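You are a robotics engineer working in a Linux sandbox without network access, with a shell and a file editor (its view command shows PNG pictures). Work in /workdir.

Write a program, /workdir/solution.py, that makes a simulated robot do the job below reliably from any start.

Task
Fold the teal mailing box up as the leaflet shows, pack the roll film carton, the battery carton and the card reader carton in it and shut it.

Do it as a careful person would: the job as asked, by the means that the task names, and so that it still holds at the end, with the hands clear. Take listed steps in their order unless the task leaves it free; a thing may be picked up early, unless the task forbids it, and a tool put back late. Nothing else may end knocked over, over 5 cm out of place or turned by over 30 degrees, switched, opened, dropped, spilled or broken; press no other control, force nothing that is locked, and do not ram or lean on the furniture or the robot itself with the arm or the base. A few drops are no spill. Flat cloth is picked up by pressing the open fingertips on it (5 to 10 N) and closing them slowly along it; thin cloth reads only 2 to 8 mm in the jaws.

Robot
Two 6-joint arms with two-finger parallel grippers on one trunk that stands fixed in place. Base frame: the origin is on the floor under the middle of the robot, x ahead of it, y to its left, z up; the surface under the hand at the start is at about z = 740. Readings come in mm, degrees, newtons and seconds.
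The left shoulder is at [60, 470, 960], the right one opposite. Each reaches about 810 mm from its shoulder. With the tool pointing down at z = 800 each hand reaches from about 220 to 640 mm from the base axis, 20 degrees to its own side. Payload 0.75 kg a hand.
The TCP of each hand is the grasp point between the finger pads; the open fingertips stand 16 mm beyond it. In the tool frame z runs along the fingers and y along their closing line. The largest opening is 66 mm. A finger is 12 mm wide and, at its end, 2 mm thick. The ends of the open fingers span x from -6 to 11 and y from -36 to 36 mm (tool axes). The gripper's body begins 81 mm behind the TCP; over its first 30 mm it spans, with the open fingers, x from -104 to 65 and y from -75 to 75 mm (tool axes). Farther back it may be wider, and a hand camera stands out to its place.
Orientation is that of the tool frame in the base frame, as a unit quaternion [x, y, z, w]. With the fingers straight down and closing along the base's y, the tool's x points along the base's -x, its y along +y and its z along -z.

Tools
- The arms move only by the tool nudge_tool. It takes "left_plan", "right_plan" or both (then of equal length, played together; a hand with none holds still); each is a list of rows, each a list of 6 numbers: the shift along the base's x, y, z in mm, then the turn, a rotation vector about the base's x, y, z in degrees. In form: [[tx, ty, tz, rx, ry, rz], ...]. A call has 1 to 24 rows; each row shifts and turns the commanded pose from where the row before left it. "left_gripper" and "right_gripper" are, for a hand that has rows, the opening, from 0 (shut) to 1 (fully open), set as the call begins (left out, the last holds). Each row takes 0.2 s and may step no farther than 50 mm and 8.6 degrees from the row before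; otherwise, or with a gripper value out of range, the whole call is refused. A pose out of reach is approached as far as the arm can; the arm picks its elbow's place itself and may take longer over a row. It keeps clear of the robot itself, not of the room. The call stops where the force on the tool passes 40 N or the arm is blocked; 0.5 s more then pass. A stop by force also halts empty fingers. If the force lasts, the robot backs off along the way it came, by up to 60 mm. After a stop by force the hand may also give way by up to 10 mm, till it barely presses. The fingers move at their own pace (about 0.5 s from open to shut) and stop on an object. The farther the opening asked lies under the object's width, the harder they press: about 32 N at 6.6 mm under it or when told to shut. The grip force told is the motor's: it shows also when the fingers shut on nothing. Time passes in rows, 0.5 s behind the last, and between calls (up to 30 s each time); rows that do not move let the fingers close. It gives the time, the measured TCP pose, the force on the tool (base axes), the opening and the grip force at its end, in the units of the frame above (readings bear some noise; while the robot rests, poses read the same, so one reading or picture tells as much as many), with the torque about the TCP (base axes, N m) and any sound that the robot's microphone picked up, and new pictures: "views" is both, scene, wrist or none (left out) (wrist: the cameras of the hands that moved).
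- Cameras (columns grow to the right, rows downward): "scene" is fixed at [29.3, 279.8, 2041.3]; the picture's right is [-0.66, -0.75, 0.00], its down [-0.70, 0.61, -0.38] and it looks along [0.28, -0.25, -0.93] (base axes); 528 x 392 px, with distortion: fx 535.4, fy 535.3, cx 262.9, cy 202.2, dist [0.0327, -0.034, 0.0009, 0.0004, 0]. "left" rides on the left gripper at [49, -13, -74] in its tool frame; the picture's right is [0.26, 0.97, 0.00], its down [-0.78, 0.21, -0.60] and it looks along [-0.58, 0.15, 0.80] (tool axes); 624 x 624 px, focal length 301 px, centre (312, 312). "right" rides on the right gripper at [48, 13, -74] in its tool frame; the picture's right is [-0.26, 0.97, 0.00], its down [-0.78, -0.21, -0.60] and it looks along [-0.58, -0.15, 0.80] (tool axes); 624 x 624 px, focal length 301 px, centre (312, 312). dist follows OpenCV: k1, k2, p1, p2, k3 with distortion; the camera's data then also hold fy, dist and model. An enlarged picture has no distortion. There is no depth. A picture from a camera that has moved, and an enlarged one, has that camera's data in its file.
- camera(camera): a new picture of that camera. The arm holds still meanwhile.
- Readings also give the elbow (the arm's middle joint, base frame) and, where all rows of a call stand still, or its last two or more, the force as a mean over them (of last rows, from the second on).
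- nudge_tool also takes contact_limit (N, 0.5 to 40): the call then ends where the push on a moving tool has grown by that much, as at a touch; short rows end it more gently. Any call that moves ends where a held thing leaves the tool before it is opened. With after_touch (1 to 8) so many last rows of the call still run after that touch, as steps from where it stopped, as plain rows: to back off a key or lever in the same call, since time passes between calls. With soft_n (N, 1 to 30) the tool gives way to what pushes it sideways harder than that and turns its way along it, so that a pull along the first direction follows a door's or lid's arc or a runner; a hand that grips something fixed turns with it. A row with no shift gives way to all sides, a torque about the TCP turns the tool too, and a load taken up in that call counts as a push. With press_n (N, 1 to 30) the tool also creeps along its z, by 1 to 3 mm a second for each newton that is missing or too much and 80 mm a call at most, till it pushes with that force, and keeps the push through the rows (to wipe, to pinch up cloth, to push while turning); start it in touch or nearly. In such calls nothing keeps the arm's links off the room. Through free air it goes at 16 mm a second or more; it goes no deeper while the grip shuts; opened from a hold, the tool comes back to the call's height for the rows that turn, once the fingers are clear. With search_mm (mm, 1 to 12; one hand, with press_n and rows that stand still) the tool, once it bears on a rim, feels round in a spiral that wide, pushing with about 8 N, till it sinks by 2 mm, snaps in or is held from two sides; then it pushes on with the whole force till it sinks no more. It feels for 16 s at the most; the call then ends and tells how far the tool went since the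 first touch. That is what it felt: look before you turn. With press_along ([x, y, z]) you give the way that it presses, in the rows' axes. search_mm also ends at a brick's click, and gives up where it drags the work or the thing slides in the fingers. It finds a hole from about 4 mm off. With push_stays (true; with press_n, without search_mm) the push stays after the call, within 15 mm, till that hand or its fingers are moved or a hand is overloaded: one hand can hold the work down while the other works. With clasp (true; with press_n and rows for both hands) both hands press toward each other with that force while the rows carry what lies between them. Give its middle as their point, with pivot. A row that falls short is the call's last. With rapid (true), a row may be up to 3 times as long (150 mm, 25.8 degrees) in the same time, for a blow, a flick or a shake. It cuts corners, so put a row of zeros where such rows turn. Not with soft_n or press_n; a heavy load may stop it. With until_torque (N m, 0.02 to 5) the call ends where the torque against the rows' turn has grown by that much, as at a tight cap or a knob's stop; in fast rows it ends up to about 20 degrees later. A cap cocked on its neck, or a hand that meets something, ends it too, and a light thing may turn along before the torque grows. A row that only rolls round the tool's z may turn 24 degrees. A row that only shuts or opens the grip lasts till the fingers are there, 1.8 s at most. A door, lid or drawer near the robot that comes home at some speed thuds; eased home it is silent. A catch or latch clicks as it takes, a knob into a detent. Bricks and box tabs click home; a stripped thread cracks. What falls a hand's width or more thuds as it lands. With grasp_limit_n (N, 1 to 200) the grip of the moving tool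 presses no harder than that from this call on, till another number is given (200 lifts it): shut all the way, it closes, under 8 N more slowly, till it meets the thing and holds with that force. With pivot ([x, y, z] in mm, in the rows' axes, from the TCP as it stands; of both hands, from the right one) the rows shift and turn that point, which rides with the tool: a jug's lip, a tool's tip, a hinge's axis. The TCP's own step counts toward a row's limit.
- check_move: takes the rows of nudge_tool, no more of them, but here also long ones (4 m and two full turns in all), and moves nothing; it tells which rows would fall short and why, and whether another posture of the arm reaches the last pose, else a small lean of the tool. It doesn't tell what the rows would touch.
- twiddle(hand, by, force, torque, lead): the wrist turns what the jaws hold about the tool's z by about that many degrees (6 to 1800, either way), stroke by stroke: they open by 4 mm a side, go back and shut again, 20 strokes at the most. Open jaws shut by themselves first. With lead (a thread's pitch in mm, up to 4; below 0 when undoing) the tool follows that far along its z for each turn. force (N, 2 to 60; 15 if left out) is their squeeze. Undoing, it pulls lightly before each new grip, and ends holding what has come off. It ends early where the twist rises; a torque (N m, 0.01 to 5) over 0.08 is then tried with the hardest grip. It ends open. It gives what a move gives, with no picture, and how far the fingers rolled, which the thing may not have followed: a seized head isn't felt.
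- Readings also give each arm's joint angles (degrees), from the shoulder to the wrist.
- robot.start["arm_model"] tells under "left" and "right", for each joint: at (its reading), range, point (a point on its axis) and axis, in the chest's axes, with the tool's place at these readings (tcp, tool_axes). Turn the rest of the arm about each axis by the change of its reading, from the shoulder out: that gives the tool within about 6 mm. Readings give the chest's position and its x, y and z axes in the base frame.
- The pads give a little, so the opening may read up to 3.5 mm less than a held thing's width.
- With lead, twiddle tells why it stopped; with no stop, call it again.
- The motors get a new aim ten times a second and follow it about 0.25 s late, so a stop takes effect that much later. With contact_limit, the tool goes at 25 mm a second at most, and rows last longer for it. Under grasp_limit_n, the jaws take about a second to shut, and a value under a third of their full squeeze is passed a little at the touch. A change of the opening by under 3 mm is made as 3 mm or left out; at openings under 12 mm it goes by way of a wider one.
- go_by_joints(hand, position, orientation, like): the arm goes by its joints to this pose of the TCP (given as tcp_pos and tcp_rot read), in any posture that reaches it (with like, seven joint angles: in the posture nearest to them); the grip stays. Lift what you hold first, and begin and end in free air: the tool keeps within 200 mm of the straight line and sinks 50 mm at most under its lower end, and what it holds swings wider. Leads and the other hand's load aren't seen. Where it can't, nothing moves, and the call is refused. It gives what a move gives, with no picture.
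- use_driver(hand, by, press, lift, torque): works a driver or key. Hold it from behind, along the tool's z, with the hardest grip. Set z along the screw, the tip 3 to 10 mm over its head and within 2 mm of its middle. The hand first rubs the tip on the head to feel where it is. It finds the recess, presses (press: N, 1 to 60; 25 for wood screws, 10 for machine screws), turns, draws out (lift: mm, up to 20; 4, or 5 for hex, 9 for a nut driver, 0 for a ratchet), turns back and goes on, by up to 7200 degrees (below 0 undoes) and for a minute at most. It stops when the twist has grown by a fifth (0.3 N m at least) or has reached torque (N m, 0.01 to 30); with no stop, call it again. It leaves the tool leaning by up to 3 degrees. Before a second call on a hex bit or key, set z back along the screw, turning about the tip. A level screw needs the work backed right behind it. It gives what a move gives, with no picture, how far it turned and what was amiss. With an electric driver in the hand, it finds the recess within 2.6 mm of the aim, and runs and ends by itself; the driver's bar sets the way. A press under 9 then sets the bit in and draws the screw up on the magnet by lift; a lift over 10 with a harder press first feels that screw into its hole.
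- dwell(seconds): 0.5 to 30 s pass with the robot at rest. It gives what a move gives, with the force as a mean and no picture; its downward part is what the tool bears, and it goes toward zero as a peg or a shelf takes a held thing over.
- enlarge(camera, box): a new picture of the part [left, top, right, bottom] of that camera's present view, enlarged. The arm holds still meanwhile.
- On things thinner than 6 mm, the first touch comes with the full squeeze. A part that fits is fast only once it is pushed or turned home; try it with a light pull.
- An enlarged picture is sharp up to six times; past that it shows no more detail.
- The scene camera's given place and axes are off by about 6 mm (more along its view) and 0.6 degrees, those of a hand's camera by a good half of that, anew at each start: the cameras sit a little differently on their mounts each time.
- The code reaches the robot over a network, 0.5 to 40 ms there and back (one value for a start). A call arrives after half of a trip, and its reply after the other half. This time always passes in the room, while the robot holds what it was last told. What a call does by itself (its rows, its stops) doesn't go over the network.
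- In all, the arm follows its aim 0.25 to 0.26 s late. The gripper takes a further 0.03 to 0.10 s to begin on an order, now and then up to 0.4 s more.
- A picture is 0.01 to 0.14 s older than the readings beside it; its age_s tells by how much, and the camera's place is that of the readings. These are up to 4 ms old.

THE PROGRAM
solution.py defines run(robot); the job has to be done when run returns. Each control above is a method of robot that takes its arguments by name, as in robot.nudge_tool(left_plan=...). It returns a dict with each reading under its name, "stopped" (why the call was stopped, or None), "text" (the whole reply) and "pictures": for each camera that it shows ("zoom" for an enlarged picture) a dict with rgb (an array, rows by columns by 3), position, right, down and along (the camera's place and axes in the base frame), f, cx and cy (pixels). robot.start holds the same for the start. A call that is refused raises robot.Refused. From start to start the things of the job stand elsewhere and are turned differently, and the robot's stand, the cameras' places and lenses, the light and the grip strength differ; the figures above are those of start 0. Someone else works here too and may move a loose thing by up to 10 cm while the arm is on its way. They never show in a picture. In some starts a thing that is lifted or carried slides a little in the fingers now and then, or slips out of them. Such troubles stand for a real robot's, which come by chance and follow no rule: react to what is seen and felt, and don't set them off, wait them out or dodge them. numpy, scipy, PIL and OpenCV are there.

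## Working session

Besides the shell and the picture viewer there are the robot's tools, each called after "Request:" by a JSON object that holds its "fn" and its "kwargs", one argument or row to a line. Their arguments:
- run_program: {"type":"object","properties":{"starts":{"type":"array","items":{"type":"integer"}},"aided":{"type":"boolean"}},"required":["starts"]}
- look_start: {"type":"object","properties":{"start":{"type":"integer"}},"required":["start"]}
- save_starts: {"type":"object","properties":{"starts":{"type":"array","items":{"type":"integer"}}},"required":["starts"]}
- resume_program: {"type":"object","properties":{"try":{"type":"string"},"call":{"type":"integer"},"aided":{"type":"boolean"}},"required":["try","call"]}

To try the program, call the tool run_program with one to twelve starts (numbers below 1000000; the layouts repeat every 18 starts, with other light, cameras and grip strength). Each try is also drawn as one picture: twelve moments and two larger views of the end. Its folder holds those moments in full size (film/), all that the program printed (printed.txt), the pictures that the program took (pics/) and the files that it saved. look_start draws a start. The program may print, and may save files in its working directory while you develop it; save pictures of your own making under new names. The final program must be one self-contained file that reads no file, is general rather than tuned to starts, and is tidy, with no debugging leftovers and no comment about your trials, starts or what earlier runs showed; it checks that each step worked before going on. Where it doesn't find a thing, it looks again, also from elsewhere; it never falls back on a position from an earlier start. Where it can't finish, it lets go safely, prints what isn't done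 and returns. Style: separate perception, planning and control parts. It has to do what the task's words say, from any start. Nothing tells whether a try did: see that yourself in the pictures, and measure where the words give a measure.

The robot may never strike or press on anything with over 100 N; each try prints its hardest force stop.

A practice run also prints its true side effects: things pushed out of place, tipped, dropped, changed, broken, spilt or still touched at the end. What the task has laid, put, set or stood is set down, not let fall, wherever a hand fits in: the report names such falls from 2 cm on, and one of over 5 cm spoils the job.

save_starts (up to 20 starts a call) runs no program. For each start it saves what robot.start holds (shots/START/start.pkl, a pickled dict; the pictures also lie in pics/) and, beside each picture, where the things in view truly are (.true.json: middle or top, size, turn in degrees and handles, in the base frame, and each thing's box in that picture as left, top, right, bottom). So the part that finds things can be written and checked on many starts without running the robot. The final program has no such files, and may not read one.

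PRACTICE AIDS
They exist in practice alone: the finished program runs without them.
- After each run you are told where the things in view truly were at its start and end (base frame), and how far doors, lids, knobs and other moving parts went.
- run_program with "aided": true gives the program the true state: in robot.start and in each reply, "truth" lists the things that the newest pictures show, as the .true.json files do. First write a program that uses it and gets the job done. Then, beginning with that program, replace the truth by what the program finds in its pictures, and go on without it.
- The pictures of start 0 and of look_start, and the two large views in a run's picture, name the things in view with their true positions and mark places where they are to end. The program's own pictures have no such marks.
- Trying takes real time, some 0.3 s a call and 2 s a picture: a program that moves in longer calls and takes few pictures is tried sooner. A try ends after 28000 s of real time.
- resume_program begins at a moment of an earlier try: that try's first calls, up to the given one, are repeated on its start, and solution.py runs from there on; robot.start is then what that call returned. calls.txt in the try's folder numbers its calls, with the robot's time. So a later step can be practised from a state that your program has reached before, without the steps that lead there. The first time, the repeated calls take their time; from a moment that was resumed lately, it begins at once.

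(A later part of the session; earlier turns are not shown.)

View /workdir/tmp/t.png

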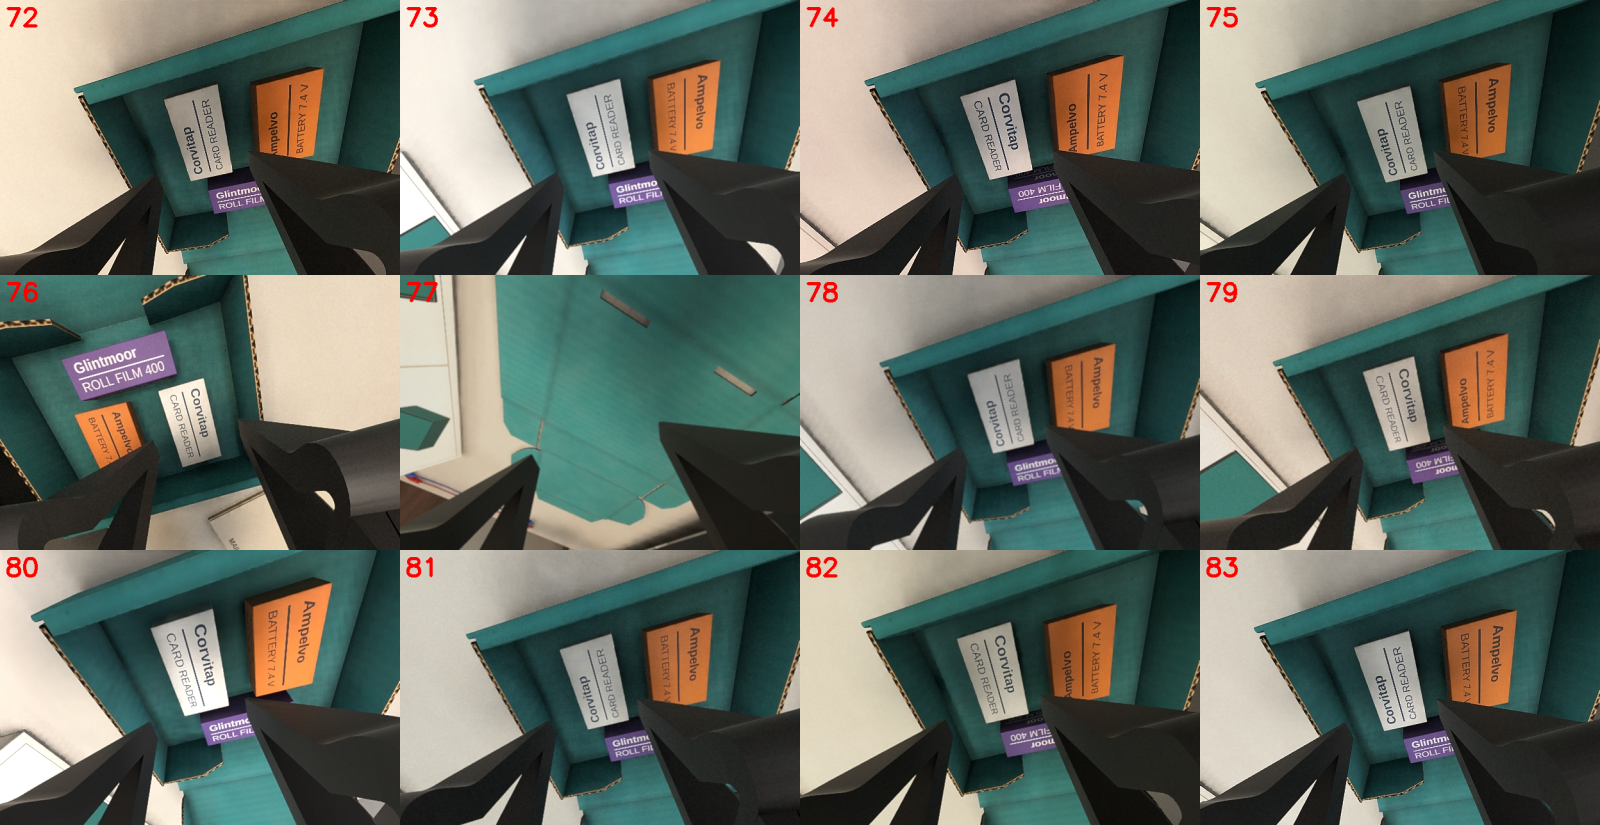

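View /workdir/tmp/t2.png

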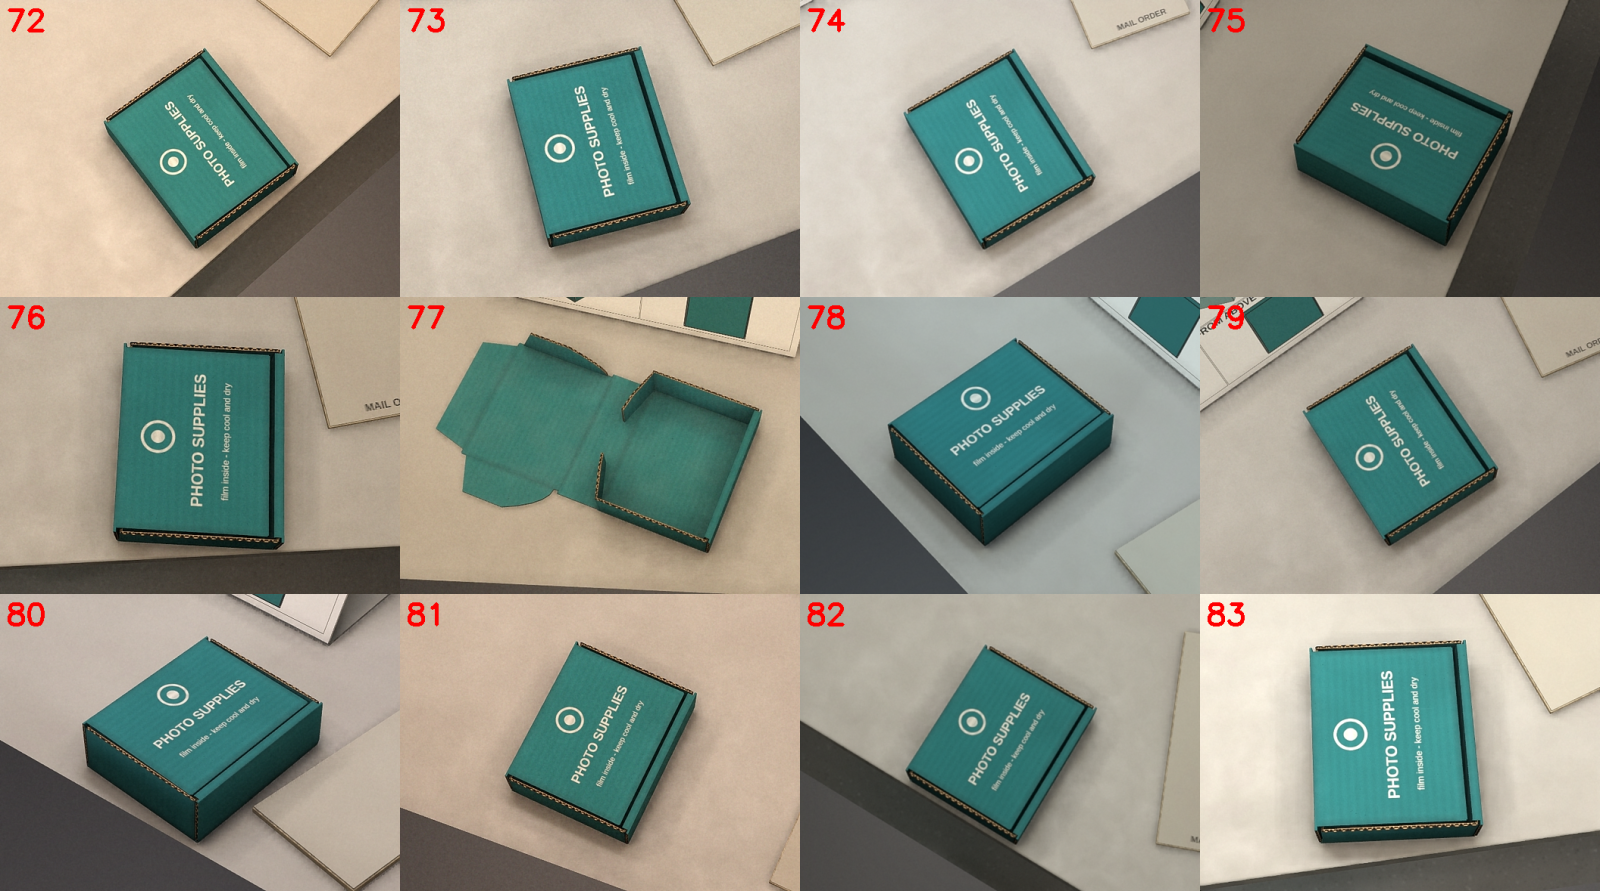

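```bash
cd /workdir; cat dev/k_job.py
```

```text
# ----------------------------------------------------------------------------------------------------------------------
# The job
# ----------------------------------------------------------------------------------------------------------------------

WORDS = dict(sideL="left side wall", sideR="right side wall", earFL="left front ear", earFR="right front ear",
             earBL="left back ear", earBR="right back ear", wingL="left wing", wingR="right wing", flap="lid flap")


class Job:
    """The steps of the job, and their order. A step is tried once for each of the detours, with the box that far
    (x, y, yaw) from its usual place."""

    DETOURS = ((0, 0, 0), (0, 0, 0), (6, -10, -4), (-5, 8, 4), (0, 0, 0), (0, -15, 0), (8, 5, 3), (0, 0, 0))

    def __init__(self, robot):
        self.rig, self.world = Rig(robot), World()
        self.hands = Hands(self.rig, self.world)
        self.eyes = Eyes(self.rig, self.hands, self.world)
        self.arms = self.rig.arms
        self.tries, self.repeat = Counter(), 0
        self.carried_out, self.passed, self.lifted = set(), set(), set()

    def steps(self):
        """Each step: its name, by how much (degrees or mm) it isn't done, where the box has to lie for it
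        (x, y, yaw), what does it, and the creases or the carton that this works on."""
        a = self.world.angles

        def fold(name, least, station, action, verb="folding"):
            return f"{verb} the {WORDS[name]}", least - a[name], station, action, (name,)

        def from_flat(name, least, station):
            flat = name not in self.lifted and a[name] < min(least - 10, 55)
            yield f"lifting the {WORDS[name]}", np.inf if flat else 0, station, self.lift_edge, (name,)
            yield fold(name, least, station, self.fold_up)

        if not is_locked(a):
            far, near, front = (395, 155, 7), (315, 172, 0), (320, 110, -10)
            yield from from_flat("sideR", 50, (308, 155, 7))
            yield from from_flat("sideL", 50, far)
            for side, station in (("L", far), ("R", near)):
                yield fold("earF" + side, 64, station, self.fold_ear)
                yield fold("earB" + side, 60, station, self.fold_ear)
                yield fold("side" + side, 65, station, self.stand_side, "standing")
            end = on_inner_wall(*(a[name] for name in FRONT), WIDTHS["inner"])[0]
            yield "lifting the inner wall", 14 - end[2], near, self.lift_edge, FRONT[::-1]
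            yield "creasing the inner wall", 40 - a["top"] - a["inner"], front, self.crease_inner, FRONT
            yield "raising the front wall", 18 - a["front"], front, self.raise_front, FRONT
            yield "locking the inner wall", np.inf, front, self.roll_front, FRONT
        station = 330, 43, 0
        if a["back"] < 12:
            yield from from_flat("wingR", 87, (335, 50, 10))
            yield from from_flat("wingL", 87, (345, 60, -20))
            yield from from_flat("flap", 45, station)
            yield fold("earBR", 87, station, self.fold_ear, "squaring")
            yield fold("earBL", 87, station, self.fold_ear, "squaring")
        yield "raising the back wall", 18 - a["back"], station, self.raise_lid, ("back", "lid")
        yield "standing the back wall", 32 - a["back"], station, self.stand_back, ("back", "lid")
        for name in CARTONS:
            yield f"packing the {name} carton", 0 if name in self.world.packed else np.inf, station, self.pack, (name,)
        yield "shutting the lid", 0 if is_shut(a) else np.inf, station, self.shut, COVER
        for what, action in (("pressing the front wall home", self.press_front), ("pressing the lid", self.press_lid)):
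            yield what, 0 if what in self.carried_out else np.inf, station, action, ()

    def open_steps(self):
        """The steps that aren't done. One that has been tried may fall a little short, and one that has been left
        behind is taken up again only if it has come far undone."""
        def leeway(what):
            return 15 if what in self.passed else 3 * min(self.tries[what], 3)

        return [step for step in self.steps() if step[1] > leeway(step[0])]

    def work(self):
        self.eyes.survey()
        while steps := self.open_steps():
            what, _, station, action, things = steps[0]
            self.passed.update(takewhile(lambda name: name != what, (step[0] for step in self.steps())))
            self.passed.discard(what)
            if self.tries[what] >= len(self.DETOURS):
                return
            if not is_tucked(self.world.angles):
                station = np.add(station, self.DETOURS[self.tries[what]])
                self.bring(flat_pose(*station, self.world.box[2, 3]), self.tries[what] > 0)
            self.repeat = self.tries[what]
            self.tries[what] += 1
            if self.attempt(what, action, *things):
                self.carried_out.add(what)

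    def attempt(self, what, action, *things):
        """Does one thing and looks what has come of it."""
        creases = [thing for thing in things if isinstance(thing, str) and thing in CREASES]
        went_through = self.guarded(what, action, *things)
        if not any(self.guarded("looking at the box", self.eyes.look, *creases) for _ in range(3)):
            raise Trouble("it isn't known how the box stands")
        return went_through

    def guarded(self, what, action, *things):
        """Whether an action goes through. If it doesn't, the hands are freed."""
        try:
            action(*things)
        except (Trouble, self.rig.robot.Refused) as trouble:
            print(f"While {what}: {trouble}")
            with suppress(Trouble):
                self.hands.let_go(*HANDS)
            return False
        return True

    def bring(self, station, exactly):
        """Slides the box to where a step needs it, in shorter goes if that fails."""
        world, share = self.world, 1.0
        for _ in range(10):
            shift = inverse(world.box) @ station
            if max(np.linalg.norm(shift[:2, 3]) / 12, abs(yaw_of(shift)) / 6) < (0.6 if exactly else 1) or share < 0.2:
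                return
            goal = blend(world.box, next_stage(world.box, station), share)
            slid = self.attempt("sliding the box", self.tow if is_locked(world.angles) else self.drag, goal)
            share = 1.0 if slid else share / 2

    def hold(self, hand, stroke, first=True):
        self.hands.reach(hand, stroke)
        if first:
            self.eyes.confirm()
        self.hands.perform(hand, stroke)
        self.hands.press_harder(hand)

    def drag(self, goal):
        """Slides the card over the table under the fingertips of both hands, if both can get at it."""
        world, hands, stages = self.world, self.hands, stages_between(self.world.box, goal)
        room = world.room()
        worth, *strokes = best_pair(*(rated(arm, drags(arm, stages, room), np.eye(4), room)
                                      for arm in self.arms.values()))
        if worth == -np.inf:
            return self.tow(goal)
        strokes = dict(zip(HANDS, strokes))
        for hand, stroke in strokes.items():
            hands.reach(hand, stroke.seen_from(inverse(world.box)))
        self.eyes.confirm()
        for run in ("press", "slide"):
            paths = {hand: self.arms[hand].line(stroke.marks(np.eye(4), run)) for hand, stroke in strokes.items()}
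            self.rig.play(paths, rest=1)
        world.box = goal
        hands.settle(*HANDS, within=3.0)
        hands.rise(*HANDS)

    def tow(self, goal):
        """Slides the box over the table by one of its walls."""
        world, hands, stages = self.world, self.hands, stages_between(self.world.box, goal)
        hand, stroke = hands.team(
            lambda arm: (stroke.seen_from(inverse(world.box)) for stroke in tows(arm, stages, world.angles)))
        hands.reach(hand, stroke)
        self.eyes.confirm()
        hands.perform(hand, stroke, "grip", grasp_limit_n=14)
        hands.perform(hand, stroke, "slide", rest=1)
        hands.perform(hand, stroke, "ease", grasp_limit_n=200)
        world.box = goal

    def held_down(self, strokes, spots):
        """Lets one hand press the card on the table at one of the spots and brings the other to the start of one
        of its strokes. Gives that hand and stroke."""
        hand, stroke, holding = self.hands.team(strokes, self.hands.holding(spots))
        self.hold(other(hand), holding)
        self.hands.reach(hand, stroke)
        return hand, stroke

    def fold_over(self, hand, stroke, **resting):
        """Presses a crease, lets it spring back and lifts both hands off."""
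        self.world.creased.update(resting)
        self.hands.perform(hand, stroke, "fold", rest=1)
        self.hands.perform(hand, stroke, "ease")
        self.world.expect(**resting)
        self.hands.rise(*HANDS)

    def lift_edge(self, name, *others):
        hands = self.hands
        hand, stroke = hands.team(lambda arm: levers(name))
        hands.reach(hand, stroke)
        self.eyes.confirm()
        self.world.creased.update((name, *others))
        hands.perform(hand, stroke, "shove", rest=1)
        self.world.box = pose(hands.lag(hand) * (1, 1, 0)) @ self.world.box
        hands.perform(hand, stroke, "press")
        hands.perform(hand, stroke, "pinch", grasp_limit_n=9)
        hands.perform(hand, stroke, "lift", grasp_limit_n=(15, 18, 12)[self.repeat % 3])
        slipped = self.arms[hand].opening < 10
        hands.perform(hand, stroke, "ease")
        hands.perform(hand, stroke, "back", grasp_limit_n=200)
        if slipped:
            raise Trouble("the edge has slipped out of the fingers")
        self.lifted.add(name)
        self.world.expect(**{name: 18.0})
        hands.rise(hand)

    def fold_up(self, name):
        if name[:4] == "side":
            deepest, rests, spots = 150, 68, [(0, -45), (30 if name == "sideL" else -30, 45), (0, 45)]
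        else:
            deepest, rests, spots = *((108, 52) if name == "flap" else (172, 92)), [(0, 40), (0, 20), (0, 0)]
        hand, stroke = self.held_down(lambda arm: folds(self.world.angles, name, deepest), spots)
        if self.repeat:
            self.lifted.discard(name)
        self.fold_over(hand, stroke, **{name: rests})

    def fold_ear(self, name):
        world, end = self.world, -1 if name[3] == "F" else 1
        spots = [(0, -end * 45), (0, -end * 100), (0, end * 100), (0, end * 150)]
        if is_locked(world.angles):
            spots = list(product((0, -35, 35), (0, -20)))
        hand, stroke = self.held_down(lambda arm: ear_pushes(arm, world.box, world.angles, name), spots)
        self.fold_over(hand, stroke, **{name: 92.0 if is_locked(world.angles) else 72.0})

    def stand_side(self, name):
        world = self.world
        hand, stroke = self.held_down(lambda arm: side_pushes(arm, world.box, world.angles, name),
                                      [(0, 100), (0, -100), (0, 160), (0, -150)])
        self.fold_over(hand, stroke, **{name: 68.0})

    def crease_inner(self, *_):
        hand, stroke = self.held_down(lambda arm: inner_creasings(self.world.angles), [(0, 20), (0, 35), (0, 100)])
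        self.hands.perform(hand, stroke, "press")
        self.fold_over(hand, stroke, front=3.0, top=10.0, inner=42.0)

    def raise_front(self, *_):
        hand, stroke = self.held_down(lambda arm: front_lifts(self.world.angles), [(0, -10), (0, 5), (0, 20), (0, 35)])
        self.hands.perform(hand, stroke)
        self.world.expect(front=27.0)
        self.hands.rise(*HANDS, by=30)

    def roll_front(self, *_):
        """One hand stands the front wall up and tips the inner wall over. The other presses the side walls upright,
        so that their ears get under it. Then the wall is rolled down and pinched. The lower the finger sinks in the
        tipping, the farther the front wall leans in, and the farther the finger has to step back."""
        world, hands, spots = self.world, self.hands, [(0, 30), (-15, 40), (0, 50)]
        hand, stroke, holding, *presses = hands.team(
            lambda arm: rolls(world.angles, 46), hands.holding(spots),
            *(lambda arm, name=name: ear_presses(world.angles, name) for name in ("earBL", "earBR")))
        helper = other(hand)
        self.hold(helper, holding)
        hands.reach(hand, stroke)
        hands.perform(hand, stroke, "tip", rest=1)
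        if hands.lag(hand)[2] < -2:
            raise Trouble("the finger has slid over the inner wall")
        eased = stroke.seen_from(pose(-np.clip(22 - 2 * hands.lag(hand)[2], 0, 10) * EY))
        hands.move(hand, eased.marks(world.box, "tip")[-1], rest=1)
        world.expect(front=85.0, top=8.0, inner=75.0, earFL=105.0, earFR=105.0)
        try:
            self.trap_ears(hand, eased, presses)
            holdings = holds(self.arms[helper], world.box, spots + [(0, 100)])
            self.hold(helper, hands.beside(helper, holdings, stroke, "roll", "pinch"), first=False)
            self.roll_down(hand, stroke)
            hands.rise(helper, by=30)
            self.seat_tabs(hand)
        except Trouble:
            self.unroll(hand, stroke)
            raise
        hands.rise(helper, by=30)
        hands.perform(hand, stroke, "ease")
        world.expect(**LOCKED)
        hands.rise(*HANDS)

    def trap_ears(self, hand, stroke, presses):
        """The other hand stands each side wall upright by its back ear, which takes its front ear under the inner
        wall."""
        hands, helper = self.hands, other(hand)
        hands.rise(helper, by=30)
        for press, side, run in zip(presses, "LR", ("square", "level")):
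            hands.reach(helper, press)
            hands.perform(helper, press, "grip", "press")
            hands.perform(hand, stroke, run, rest=1)
            hands.freeze(hand, -5 * EZ)
            hands.perform(helper, press, "ease")
            self.world.expect(**{"side" + side: 80.0, "earF" + side: 90.0})
            hands.rise(helper, by=30)

    def roll_down(self, hand, stroke):
        for mark, most in zip(stroke.marks(self.world.box, "roll"), (10, 17, 26, 30)):
            self.hands.move(hand, mark, openings={hand: mark.opening}, rest=1)
            if self.hands.lag(hand)[2] > most:
                raise Trouble("an ear is in the inner wall's way")
        self.hands.perform(hand, stroke, "pinch")
        self.world.expect(front=90.0, top=50.0, inner=115.0, sideL=88.0, sideR=88.0)

    def unroll(self, hand, stroke):
        """Lets the inner wall spring open again. The other hand stays if it holds the card down."""
        hands, helper = self.hands, other(hand)
        if hands.height(helper) > 12:
            hands.let_go(helper)
        else:
            hands.lean_on(helper, -19 * EZ)
            hands.press_harder(helper)
        hands.perform(hand, stroke, *["undo"] * (hands.height(hand) < 45), "back", grasp_limit_n=200)
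        self.world.expect(front=53.0, top=6.0, inner=54.0, sideL=71.0, sideR=71.0, earFL=76.0, earFR=76.0)

    def seat_tabs(self, hand):
        """With the double wall lightly pinched by one hand, both press it down till its tabs are in their slots."""
        hands, helper = self.hands, other(hand)
        press = hands.beside(helper, strip_presses())
        hands.lean_on(hand, -4 * EZ, rest=4, openings={hand: 0}, grasp_limit_n=14)
        self.hold(helper, press, first=False)
        hands.press_harder(helper, reading=34)
        for force, squeeze in ((8, 10), (16, 10), (25, 10), (15, 7)):
            hands.lean_on(hand, -force * EZ, rest=3, openings={hand: 0}, grasp_limit_n=squeeze)
        hands.lean_on(hand, NO_PUSH, openings={hand: 20}, grasp_limit_n=200)

    def raise_lid(self, *creases):
        hand, stroke = self.held_down(lambda arm: lid_lifts(self.world.angles), [(0, 20), (0, 0)])
        self.world.creased.update(creases)
        self.hands.perform(hand, stroke)
        self.world.expect(back=26.0)
        self.hands.rise(*HANDS, by=30)

    def behind_lid(self):
        """Lets one hand hold the box by its front wall and brings the other behind the lid. Gives each with its
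        stroke."""
        world, hands = self.world, self.hands
        helper, push, stroke = hands.team(lambda arm: lid_pushes(world.angles), lambda arm: flap_pushes(world.angles))
        hand = other(helper)
        hands.reach(hand, stroke)
        self.eyes.confirm()
        hands.perform(hand, stroke, "press")
        hands.reach(helper, push)
        return hand, stroke, helper, push

    def stand_back(self, *_):
        """Pushes the back wall upright against its ears. It stays about half way up."""
        *_, hand, stroke = self.behind_lid()
        self.hands.perform(hand, stroke, "lift", "stand", rest=5)
        self.hands.perform(hand, stroke, "back")
        self.world.expect(back=38.0, lid=8.0)
        self.hands.rise(*HANDS)

    def plan_carry(self, carton, others):
        """The hand, its opening, its grip and the carton's place in the box, in the base frame. The jaws open only
        so far that their tips come down midway between the carton and the others."""
        world, room = self.world, self.world.room()
        places = list(islice(packing_places(carton, world.packed.values()), 6))
        along, space = finger_room(carton, others)
        for spare, place, hand in product((24, 10), places, HANDS[::-1]):
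            opening = min(round(carton.size[1] + np.clip(space - 2, 7, spare)), 66)
            worth, *carry = best_carry(self.arms[hand], carton, along, opening, world.box @ place, room)
            if worth > -np.inf:
                return hand, opening, *carry
        raise Trouble("no hand can take the carton to the box")

    def hover_over(self, carton, others):
        """Brings a hand close over a carton. Gives the carton as seen from there and how it is to be carried."""
        for _ in range(4):
            hand, opening, grip, goal = self.plan_carry(carton, others)
            self.hands.withdraw([other(hand)])
            self.hands.travel(hand, pose(HOVER * EZ) @ carton.place @ grip, opening)
            for height in (HOVER, 42):
                self.hands.move(hand, Mark(pose(height * EZ) @ carton.place @ grip, speed=60), rest=1)
                seen = self.eyes.find_below(hand, carton)
                shift = inverse(carton.place) @ seen.place
                carton = seen.seen_from(turn_about(seen.place[:3, 3], EZ * 180 * round(yaw_of(shift) / 180)))
                if np.linalg.norm(shift[:2, 3]) > height / 7 or abs(wrap(yaw_of(shift), 180)) > 10:
                    break
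            else:
                return carton, hand, grip, goal
        raise Trouble("the carton doesn't stay in one place")

    def pick(self, hand, carton, grip):
        """Feels for what the carton lies on, grips the carton and lifts it. Gives the tool's pose in its frame."""
        hands, arm, table = self.hands, self.arms[hand], self.world.box[2, 3]

        def lowest():
            return apply(arm.tool, finger_points(round(arm.opening)))[:, 2].min()

        def lower(level, speed):
            tool = carton.place @ grip
            tool[2, 3] += level - apply(tool, finger_points(round(arm.opening)))[:, 2].min()
            hands.move(hand, Mark(tool, speed=speed), rest=1)

        hands.move(hand, Mark(pose(38 * EZ) @ carton.place @ grip))
        support = np.inf
        for level, speed in ((6, 80), (1, 40), (-4, 40), (-9, 40), (-13, 40)):
            lower(table + BOARD + level, speed)
            support, before = lowest(), support
            if support > min(before - 2, table + BOARD + 17):
                break
        if support > table + BOARD + 12:
            raise Trouble("a finger has landed on something")
        lower(support + 3, 60)
        self.rig.play({}, {hand: 0}, rest=4, grasp_limit_n=18)
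        if abs(arm.opening - carton.size[1]) > 6:
            raise Trouble("the carton isn't in the fingers")
        held = inverse(pose((support - carton.place[2, 3]) * EZ) @ carton.place) @ arm.tool
        held[1, 3] = grip[1, 3]
        hands.move(hand, Mark(pose(25 * EZ) @ arm.aimed_tool, speed=80), carrying=True)
        return held

    def put(self, hand, carton, held, place):
        """Carries the carton to a place, sets it down there and lets go."""
        hands, arm = self.hands, self.arms[hand]
        above = pose(HOVER * EZ) @ place @ held
        self.rig.play({hand: route(arm, above, round(arm.opening), self.world.room(), None, lowest=95)}, carrying=True)
        held = self.eyes.find_in_hand(hand, carton, held)
        if arm.opening < carton.size[1] - 8:
            raise Trouble("the carton has slipped out")
        hands.move(hand, Mark(pose(15 * EZ) @ place @ held, speed=100), Mark(pose(5 * EZ) @ place @ held, speed=40),
                   rest=1, carrying=True)
        hands.settle(hand, within=2.5, carrying=True)
        hands.move(hand, Mark(place @ held, arm.push - 2 * EZ, 30), rest=1, carrying=True)
        self.rig.play({}, {hand: carton.size[1] + 9}, rest=2, grasp_limit_n=200)
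        hands.move(hand, Mark(pose(25 * EZ) @ place @ held, speed=80), Mark(above, speed=100))

    def carry(self, carton, others):
        """Takes a carton to its place in the box, or else back to where it was. Gives it as it is then seen."""
        carton, hand, grip, goal = self.hover_over(carton, others)
        held = self.pick(hand, carton, grip)
        try:
            self.put(hand, carton, held, goal)
        except Trouble:
            if self.arms[hand].opening > carton.size[1] - 8 and self.arms[hand].pinching:
                self.put(hand, carton, held, carton.place)
            raise
        return self.eyes.find_below(hand, Carton(carton.name, goal, carton.size, 1.0))

    def pack(self, name):
        """A carton that already lies well in the box is left there only if it couldn't be set down anew."""
        world = self.world

        def lies_well(carton):
            return is_packed(carton.seen_from(inverse(world.box)), world.packed.values())

        others = self.eyes.glance(set(CARTONS).difference(world.packed, [name]))
        carton = self.eyes.find(name, self.repeat)
        if not (self.repeat > 1 and carton.clearness > CLEAR and lies_well(carton)):
            carton = self.carry(carton, others)
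        if not lies_well(carton):
            raise Trouble("the carton doesn't lie where it was to go")
        world.packed[name] = carton.seen_from(inverse(world.box))

    def shut(self, *creases):
        self.world.creased.update(creases)
        if is_tucked(self.world.angles):
            self.press_lid()
        else:
            self.tuck()

    def leave_shut(self):
        """Takes the hands away and gives the lid time to show whether it stays shut."""
        self.world.expect(**SHUT)
        self.hands.rise(*HANDS, by=40)
        self.hands.withdraw()
        self.rig.call("dwell", seconds=5)

    def tuck(self):
        """One hand tips the lid over. The other takes it from there, tucks the flap in and lays the lid level."""
        world, hands = self.world, self.hands
        hand, stroke, helper, push = self.behind_lid()
        hands.perform(helper, push, "lift", "fold")
        hands.perform(hand, stroke, "take", rest=1)
        hands.perform(helper, push, "prop", "brace")
        for run in ("fold", "tuck", "shut"):
            hands.perform(hand, stroke, run, rest=1)
        caught = hands.height(hand) > 73
        if not caught:
            hands.sink(hand)
        hands.perform(hand, stroke, "ease")
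        hands.perform(helper, push, "ease")
        if caught:
            world.expect(back=47.0, lid=39.0, flap=60.0)
            raise Trouble("the flap has caught on the front wall")
        self.leave_shut()

    def press_lid(self):
        hands = self.hands
        hand, stroke = hands.team(lambda arm: lid_presses(self.world.angles))
        hands.reach(hand, stroke)
        self.eyes.confirm()
        hands.perform(hand, stroke, "press", rest=1)
        hands.sink(hand)
        hands.perform(hand, stroke, "ease")
        self.leave_shut()

    def press_front(self):
        """Presses once more on the double front wall, which rises a little in its slots as time goes by."""
        hands = self.hands
        hand, stroke = hands.team(lambda arm: strip_presses((-20, 20), -66))
        self.hold(hand, stroke)
        hands.press_harder(hand, reading=34)
        hands.lean_on(hand, self.arms[hand].push @ self.world.box[:3, :3], rest=6)
        hands.rise(hand)


def run(robot):
    job = Job(robot)
    try:
        job.work()
    except Exception as trouble:
        print("Stopped:", trouble)
        with suppress(Trouble, robot.Refused):
            job.hands.let_go(*HANDS)
            job.hands.withdraw()
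    left = [step[0] for step in job.open_steps()]
    print("Not done: " + ", ".join(left) if left else "The box is folded, packed and shut.")
```

```bash
cd /workdir && sed -n 1,420p dev/h_plan.py
```

```text
# ----------------------------------------------------------------------------------------------------------------------
# Planning: strokes for the hands, rated for reach and room, and routes to them
# ----------------------------------------------------------------------------------------------------------------------

NO_PUSH = np.zeros(3)


class Mark:
    """A pose that the tool is to pass, the force (N) it is to push with there, the speed (mm/s) of the way
    and, if the fingers are to move, their opening (mm) for the way."""

    def __init__(self, tool, push=NO_PUSH, speed=150.0, opening=None):
        self.tool, self.push, self.speed, self.opening = tool, np.asarray(push, float), speed, opening

    def seen_from(self, frame):
        return Mark(frame @ self.tool, frame[:3, :3] @ self.push, self.speed, self.opening)


def facing(z, x):
    """Tool axes with the fingers along z and the tool's x as near to x as may be."""
    z = unit(z)
    y = unit(np.cross(z, x))
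    return np.stack([np.cross(y, z), y, z], 1)


def leaning(heading, lean, roll=0.0):
    """Tool axes: fingers down but tipped by `lean` toward the compass direction `heading`, the camera on the
    side they come from, then rolled about the fingers."""
    return turn(EZ * heading) @ turn(EY * -lean) @ np.diag([-1.0, 1, -1]) @ turn(EZ * roll)


def placed(point, axes, tool_point=(3, 0, 16)):
    """The tool pose with these axes that puts a point of the tool (the tip of the shut fingers) at a place."""
    return pose(np.asarray(point, float) - axes @ tool_point, axes)


READY = vec(30, 10, 100, 0, 60, 0)


def posture(arm, tool):
    """Joint angles for a tool pose with the wrist bent the usual way; None if there are none."""
    q = arm.kin.solve(tool, READY)
    if q is not None and q[4] < 0:
        q = np.r_[q[:3], wrap(q[3] + 180), -q[4], wrap(q[5] + 180)]
    if q is not None:
        q[3:] = wrap(q[3:])
    return q if arm.kin.margin(q) > 4 else None


def bearing(arm, point):
    return np.degrees(np.arctan2(*(np.asarray(point)[1::-1] - arm.kin.shoulder[1::-1])))


def finger_section(opening, back):
    """Points on the fingers' surface at this distance behind their end, in the tool's frame."""
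    low, high = -2 - 0.38 * min(back, 71), 8.5 + 0.176 * back + max(0, min(back, 66) - 54) * 0.57
    faces = 0.1 * back, 1.5 + min(0.435 * back, 15.5 + 0.176 * back)
    return np.array([(x, side * (opening / 2 + y), 16 - back)
                     for y in faces for x in np.linspace(low, high, 3) for side in (-1, 1)])


@lru_cache
def finger_points(opening):
    return np.concatenate([finger_section(opening, back) for back in (0, 4, 9, 14, 20, 27, 35, 44, 54, 66, 78)])


def block(xs, ys, zs, spacing=20):
    axes = [np.linspace(a, b, int(abs(b - a) / spacing) + 2) for a, b in (xs, ys, zs)]
    return np.stack(np.meshgrid(*axes), -1).reshape(-1, 3)


BODY = np.concatenate([block((-22, 20), (-76, 76), (-74, -100)), block((-110, -40), (-26, 26), (-90, -140)),
                       block((20, 63), (-25, 25), (-71, -90)), block((-25, 25), (-30, 30), (-110, -220))])


def hand_points(tool, opening):
    return apply(tool, np.concatenate([finger_points(opening), BODY]))


def parking(arm, eye):
    """A posture at the arm's own side in which it hides little of the table from the scene camera."""
    rays = np.concatenate([block((190, 540), (-60, 470), (TABLE_Z, TABLE_Z), 35),
                           block((290, 620), (-390, -100), (TABLE_Z, TABLE_Z), 35)]) - eye
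    rays /= np.linalg.norm(rays, axis=1)[:, None]
    choices, places = [], ((300, 480, 980), (280, 560, 940), (240, 640, 900), (130, 720, 900), (20, 740, 900))
    for rank, (x, y, z) in enumerate(places):
        point = vec(x, -y * arm.kin.sign, z)
        q = posture(arm, placed(point, leaning(bearing(arm, point), 0)))
        if q is not None:
            tool, joints, _ = arm.kin.chain(q)
            links = np.concatenate([np.linspace(joints[1:3], joints[2:4], 8).reshape(-1, 3), apply(tool, BODY[::4])])
            apart = np.linalg.norm(np.cross(links[:, None] - eye, rays), axis=2).min(0)
            choices.append(((apart < 40).sum() + 3 * rank, q))
    return min(choices, key=lambda choice: choice[0])[1]


def overlook(arm, point, height):
    """A tool pose from which the hand's camera looks down on a point of the table."""
    heading = bearing(arm, point)
    reach = np.clip(np.linalg.norm(point[:2] - arm.kin.shoulder[:2]) - 0.5 * height, 220, 480)
    spot = arm.kin.shoulder[:2] + reach * vec(cosd(heading), sind(heading))
    return placed((*spot, point[2] + height), leaning(heading, 0))


def survey_postures(arm, box):
    """Postures from which the hand's camera sees the flat blank from many sides, one after the other."""
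    middle = apply(box, (0, 50, 0))
    middle[:2] = np.clip(middle[:2], (280, -50), (400, 200))
    heading = bearing(arm, middle)
    postures = []
    for swing, lean, roll, height in ((0, 5, 0, 140), (-60, 30, 10, 105), (-60, 35, 80, 100), (0, 40, 130, 100),
                                      (60, 35, 50, 95), (50, 30, -50, 115), (0, 45, -120, 95), (0, 20, -70, 95)):
        axes = leaning(heading + swing, lean, roll + swing)
        sight = axes @ nominal_mount(arm.hand)[:3, 2]
        tip = middle + height * EZ - np.r_[unit(sight[:2]) * min(90, -height * np.hypot(*sight[:2]) / sight[2]), 0]
        for back in range(0, 200, 10):
            tool = placed(tip - back * vec(cosd(heading), sind(heading), 0), axes)
            tool[0, 3] -= max(0.0, hand_points(tool, 66)[:, 0].max() - 470)
            q = posture(arm, tool)
            if q is not None and 35 < q[2] < 150 and abs(q[3]) < 95 and 18 < q[4] < 115:
                postures.append(q)
                break
    return postures


def crease_frame(angles, name):
    """A frame on a crease, in the box's frame: x along the crease's axis, y the way the panel points at an
    angle of zero, z the way it folds."""
    parent, point, axis, _ = PANELS[name]
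    return panel_poses(angles)[parent] @ pose(point, np.stack([axis, np.cross(EZ, axis), EZ], 1))


def on_arc(frame, angle, radius, along=0.0, lift=0.0):
    """The point at this radius on a panel folded by this angle, `lift` off its middle plane toward its inside."""
    return apply(frame, (along, radius * cosd(angle) - lift * sind(angle), radius * sind(angle) + lift * cosd(angle)))


def lowest_tip(axes, opening=0.0, side=1):
    """The point of a finger's end that touches a level surface first."""
    slope = axes[2, 0]
    return vec(3.25 if abs(slope) < 0.03 else -2 if slope > 0 else 8.5, side * opening / 2, 16)


class Room:
    """What a hand has to keep clear of: the robot's plate, the table, the card, the leaflet that leans back beyond
    FAR, and the things that lie to the RIGHT."""

    FAR, FAR_SLOPE = 490.0, 0.5
    RIGHT, RIGHT_HEIGHT = -60.0, 42.0

    def __init__(self, box, angles, far=FAR, cartons=()):
        self.table, self.far = box[2, 3], far
        self.cards = {name: (inverse(box @ m), np.r_[PANELS[name][3].min(0), 0], np.r_[PANELS[name][3].max(0), CARD])
                      for name, m in panel_poses(angles).items()}
        self.lying = {name for name, m in panel_poses(angles).items() if m[2, 2] > 0.99}
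        for carton in cartons:
            self.cards[carton.name] = inverse(carton.place), carton.size * (-0.5, -0.5, 0), carton.size * (0.5, 0.5, 1)

    def to_card(self, points, but=()):
        nearest = np.inf
        for name, (back, low, high) in self.cards.items():
            if name not in but:
                p = apply(back, points)
                nearest = min(nearest, np.linalg.norm(np.maximum(np.maximum(low - p, p - high), 0), axis=1).min())
        return nearest

    def clearance(self, tools, opening, working=True, but=()):
        """The least distance (mm) of a hand at these poses. Working fingers may touch the table and the card."""
        fingers, body = (np.concatenate([apply(tool, part) for tool in tools])
                         for part in (finger_points(opening), BODY))
        x, y, z = np.concatenate([fingers, body]).T
        free = body if working else np.concatenate([fingers, body])
        height = z - self.table
        return min(np.maximum(x - PLATE_X, z - PLATE_Z).min(),
                   np.maximum(self.far + self.FAR_SLOPE * height - x, self.RIGHT - y).min(),
                   np.maximum(y - self.RIGHT, height - self.RIGHT_HEIGHT).min() if not working else np.inf,
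                   free[:, 2].min() - self.table, self.to_card(free, but) - 4)


def slack(arm, tools):
    """How many degrees the arm keeps from its joints' ends, from a stretched elbow and from a straight wrist."""
    q, least = posture(arm, tools[0]), np.inf
    for tool in tools:
        q = None if q is None else arm.kin.solve(tool, q)
        if q is None:
            return -99.0
        least = min(least, arm.kin.margin(q) - 3, q[2] - 27, q[4] - 10, 110 - abs(q[3]))
    return least


def strained_slack(arm, mark, opening):
    """A push is made by aiming beyond the mark. That aim, too, has to be in reach and clear of the robot."""
    q = posture(arm, mark.tool)
    if q is None:
        return -99.0
    q = q + arm.strain_of(q, mark.push)
    x, _, z = hand_points(arm.kin.forward(q), opening).T
    return min(3 * (arm.kin.margin(q) - 2), np.maximum(x - PLATE_X, z - PLATE_Z).min())


def swept(tools, opening):
    return cKDTree(np.concatenate([hand_points(tool, opening) for tool in tools]))


def gap(first, second):
    """The least distance between the spaces that two hands sweep."""
    small, large = sorted((first, second), key=lambda tree: tree.n)
    return min(large.query(small.data, distance_upper_bound=40)[0].min(), 40.0)


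class Stroke:
    """A way for one hand to do something: an opening (mm) and named runs of marks in the box's frame.
    `cost` tells how much less it is liked than others. `touches` names the standing panels that the fingers
    may come near, `moves` the panels that will have left their place, and `shared` the runs for which the other
    hand's work is planned, if not all."""

    def __init__(self, opening, cost=0.0, touches=PANELS, moves=(), shared=(), **runs):
        self.opening, self.cost, self.runs = opening, cost, runs
        self.touches, self.moves, self.shared = touches, moves, shared

    def marks(self, box, *names):
        return [mark.seen_from(box) for name in names or self.runs for mark in self.runs[name]]

    def seen_from(self, frame):
        return Stroke(self.opening, self.cost, self.touches, self.moves, self.shared,
                      **{name: self.marks(frame, name) for name in self.runs})

    def tools(self, box, *names):
        kept = []
        for mark in self.marks(box, *names):
            changes = [np.abs(mark.tool - tool) for tool in kept]
            if all(change.max() > 10 or change[:3, :3].max() > 0.15 for change in changes):
                kept.append(mark.tool)
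        return kept

    @property
    def widest(self):
        return max(mark.opening or self.opening for marks in self.runs.values() for mark in marks)


ENOUGH = 16.0  # a margin (mm or degrees) beyond which more is no better


def rated(arm, strokes, box, room):
    """Those of the strokes that can be done, each with the least of its margins and the space it sweeps."""
    found = []
    for stroke in strokes:
        tools = stroke.tools(box)
        margin = min(slack(arm, tools), ENOUGH)
        if margin > 0:
            margin = min(margin, strained_slack(arm, max(stroke.marks(box), key=lambda mark: mark.push @ mark.push),
                                                stroke.widest))
        if margin > 0:
            descent = np.concatenate([apply(tools[0], finger_points(stroke.opening)) + z * EZ for z in range(0, 41, 8)])
            margin = min(margin, room.clearance(tools, stroke.widest, but=stroke.moves),
                         3 * (room.to_card(descent) - 3))
        if margin > 0 and stroke.touches is not PANELS:
            fingers = np.concatenate([apply(tool, finger_points(stroke.opening)) for tool in tools])
            margin = min(margin, 2 * (room.to_card(fingers, room.lying.union(stroke.touches)) - 4))
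        if margin > 0:
            found.append((margin, stroke, swept(stroke.tools(box, *stroke.shared), stroke.widest)))
    return found


def best_pair(first, second):
    """Of two hands' rated strokes, the two that go together best, and their worth."""
    def worth(a, b, apart=np.inf):
        margin = min(a[0], b[0], apart - 12)
        return margin - a[1].cost - b[1].cost if margin > 0 else -np.inf

    best = -np.inf, None, None
    for a, b in sorted(product(first, second), key=lambda pair: -worth(*pair)):
        if worth(a, b) <= best[0]:
            break
        best = max(best, (worth(a, b, gap(a[2], b[2])), a[1], b[1]), key=lambda choice: choice[0])
    return best


def best_team(work, *helps):
    """The rated stroke of one hand that goes best with each of several jobs of the other hand.
    Gives its worth, the stroke and the other hand's strokes."""
    best = -np.inf,
    for choice in sorted(work, key=lambda choice: choice[1].cost - choice[0]):
        if choice[0] - choice[1].cost <= best[0]:
            break
        pairs = [best_pair([choice], job) for job in helps]
        worth = min((pair[0] for pair in pairs), default=choice[0] - choice[1].cost)
        best = max(best, (worth, choice[1], *(pair[2] for pair in pairs)), key=lambda team: team[0])
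    return best


def gap_to(arm, space):
    """The least distance from an arm's hand and forearm to the space that the other hand sweeps."""
    tool, joints, _ = arm.kin.chain(arm.joints)
    return min(gap(space, swept([tool], round(arm.opening))), space.query(np.linspace(*joints[2:4], 20))[0].min() - 36)


def route(arm, goal, opening, room, other, lowest=0, forced=False):
    """A clear path in free air, no lower than this over the table, from where the arm is aimed to a tool pose,
    which it comes down on. If `forced`, the best path is taken however tight it is."""
    end = posture(arm, goal)
    if end is None:
        raise Trouble(f"the {arm.hand} hand can't reach {goal[:3, 3].round()}")
    width, best = max(opening, round(arm.opening)), (-np.inf, None)
    for back, height in product((0, 50, 110, 200), (50, 100, 150, 220, 290)):
        over = []
        for tool in (arm.aimed_tool, goal):
            rise = pose((0, 0, max(room.table + max(height, lowest) - apply(tool, (3, 0, 16))[2], 0))) @ tool
            over.append([rise, pose(back * unit(vec(0, -arm.kin.sign, 0))) @ rise])
        try:
            up = arm.line([Mark(tool) for tool in over[0]], (arm.aim, NO_PUSH))
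            down = arm.line([Mark(tool) for tool in over[1]], (end, NO_PUSH))[::-1]
        except Trouble:
            continue
        across = arm.swing(down[0][0], up[-1][0])
        tools = [arm.kin.forward(q) for q in np.linspace(up[-1][0], down[0][0], 2 * len(across) + 1)]
        margin = min(room.clearance(tools, width, working=False) - 4, min(q[4] for q, _ in up + down) - 6, 12)
        if other:
            tools += [arm.kin.forward(q) for q, _ in up[1:] + down[:-1]]
            margin = min(margin, gap_to(other, swept(tools, width)) - 8)
        if margin > best[0]:
            best = margin, up + across + down[1:] + [(end, NO_PUSH)]
        if margin >= 12:
            break
    if best[1] is None or best[0] < -2 and not forced:
        raise Trouble(f"the {arm.hand} hand finds no clear way")
    return [step for step, before in zip(best[1], [None] + best[1])
            if before is None or np.abs(step[0] - before[0]).max() > 1e-3]


def holds(arm, box, spots, force=19):
    """Strokes that press the shut fingers on the card at one of these spots."""
    for rank, spot in enumerate(spots):
        for axes, lean in natural_axes(arm, box, (*spot, 0), (0, 10, 20, 28, 36, 44, 52), swings=(0, 25, 50)):
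            over, on = (placed((*spot, z), axes, lowest_tip(axes)) for z in (CARD + 12, CARD))
            yield Stroke(0, 1.5 * rank + lean / 20, (), press=[Mark(over), Mark(on, speed=40), Mark(on, -force * EZ)])


def next_stage(box, station):
    """Where to slide the box next on its way to a station. A blank that has to turn far does so about its middle,
    where there is room for that, and by no more than the fingertips can follow at one go."""
    left = yaw_of(inverse(box) @ station)
    if abs(left) < 50:
        return station
    yaw = yaw_of(box) + left / np.ceil(abs(left) / 42)
    return flat_pose(378, 175, yaw, box[2, 3]) @ pose((0, -58, 0))


def stages_between(box, goal):
    shift = inverse(box) @ goal
    steps = int((np.linalg.norm(shift[:2, 3]) + 2.5 * abs(yaw_of(shift))) / 15) + 1
    return [blend(box, goal, s) for s in np.linspace(0, 1, steps + 1)]


def drags(arm, stages, room, force=9):
    """Strokes, in the base frame, that press a fingertip on the card and slide it through these poses."""
    box = stages[0]
    own = -arm.kin.sign * stages[len(stages) // 2][1, :2]
    spots = [np.clip((0, 40) + radius * own, (-65, -100), (65, 225)) for radius in (85, 135, 45, 5)]
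    for margin, stroke, _ in rated(arm, holds(arm, box, spots, force), box, room):
        last = stroke.runs["press"][-1]
        way = [(stage @ last.tool)[:3, 3] for stage in stages]
        pull = 0.8 * force * unit(way[-1] - way[0] + 1e-6)
        yield Stroke(0, stroke.cost + (ENOUGH - margin) / 2, moves=PANELS, press=stroke.marks(box),
                     slide=[Mark(stage @ last.tool, last.push + pull) for stage in stages])


def tows(arm, stages, angles):
    """Strokes, in the base frame, that pinch a standing wall and slide the box through these poses."""
    locked = is_locked(angles)
    walls = ["front"] if locked else [name for name in ("sideL", "sideR") if angles[name] > 45]
    for name, along, lean, tilt, flip in product(walls, (0, -30, 30), (0, 14, -14, 28, -28), (0, 6), (1, -1)):
        wall = crease_frame({}, name) @ pose(rotation=turn(EX * (90 if locked else angles[name])))
        axes = turn(EX * -tilt) @ turn(EZ * lean) @ facing(-EY, flip * EX)
        over, on = (wall @ placed((along, height, 3.5 * locked), axes) for height in (74, 37))
        yield Stroke(36, abs(along) / 30 + abs(lean) / 14 + tilt / 3 + 5 * (arm.kin.sign * stages[0][1, 1] < 0),
                     moves=PANELS,
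                     grip=[Mark(stages[0] @ over), Mark(stages[0] @ on)] + [Mark(stages[0] @ on, opening=0)] * 5,
                     slide=[Mark(stage @ on, speed=100) for stage in stages],
                     ease=[Mark(stages[-1] @ on, opening=36)] * 2 + [Mark(stages[-1] @ over, opening=36)])


def normal_at(frame, angle):
    return frame[:3, :3] @ (0, -sind(angle), cosd(angle))


def radial_at(frame, angle):
    return frame[:3, :3] @ (0, cosd(angle), sind(angle))


WIDTHS = dict(sideL=53.3, sideR=53.3, inner=52.1, wingL=45.0, wingR=45.0, flap=44.5)


def across_crease(name):
    """Ways to set the open jaws across a crease: the cost, the place along it, the tool's axes in the crease's
    frame, the side of the tool whose finger is the outer one, and the lean along the crease."""
    places = dict(wingL=(207, 195), wingR=(-207, -195), inner=(0, -15, 15)).get(name, (0, -25, 25, -45, 45))
    for (rank, along), lean, side in product(enumerate(places), (0, 12, -12, 25, -25), (1, -1)):
        yield 1.5 * rank + abs(lean) / 16, along, turn(EY * lean) @ np.diag([-side, side, -1.0]), side, lean


def levers(name, press=21):
    """Strokes that lift a panel's edge off the table. One fingertip slides over the table till it shoves the edge,
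    and the other then presses on the card just inside the crease. The jaws pinch and the hand rocks over, the
    fingertip's lower corner leading. All along it pushes toward the crease, so that the squeeze bears on the edge."""
    frame, inset, shove = crease_frame({}, name), 5 if name == "inner" else 8, 5
    span = int(WIDTHS[name] + inset)
    for (cost, along, axes, side, lean), highest in product(across_crease(name), (46, 41)):
        def rocked(rock, span, back=0.0, height=0.0, down=0.0, inward=0.0, **more):
            turned = frame[:3, :3] @ turn(EX * rock) @ turn(EZ * -5 * np.sign(lean)) @ axes
            pivot = apply(frame, (along, -inset - shove - back, CARD / 2 + height))
            push = -down * EZ - inward * frame[:3, 1]
            return Mark(placed(pivot, turned, lowest_tip(turned, span, -side)), push, **more)

        lifts = [rocked(highest * share, span - 4, 2 * share, 0, press, 7, speed=30)
                 for share in (0, 0.1, 0.25, 0.4, 0.6, 0.8, 1)]
        yield Stroke(span, cost + (46 - highest) / 2,
                     shove=[rocked(-5, span, -13, 15), rocked(-5, span, -13, 2, 2, speed=40),
                            rocked(-5, span, 0, 2, 2, 4, speed=25)],
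                     press=[rocked(-2.5, span, 0, 0, press, 4)],
```

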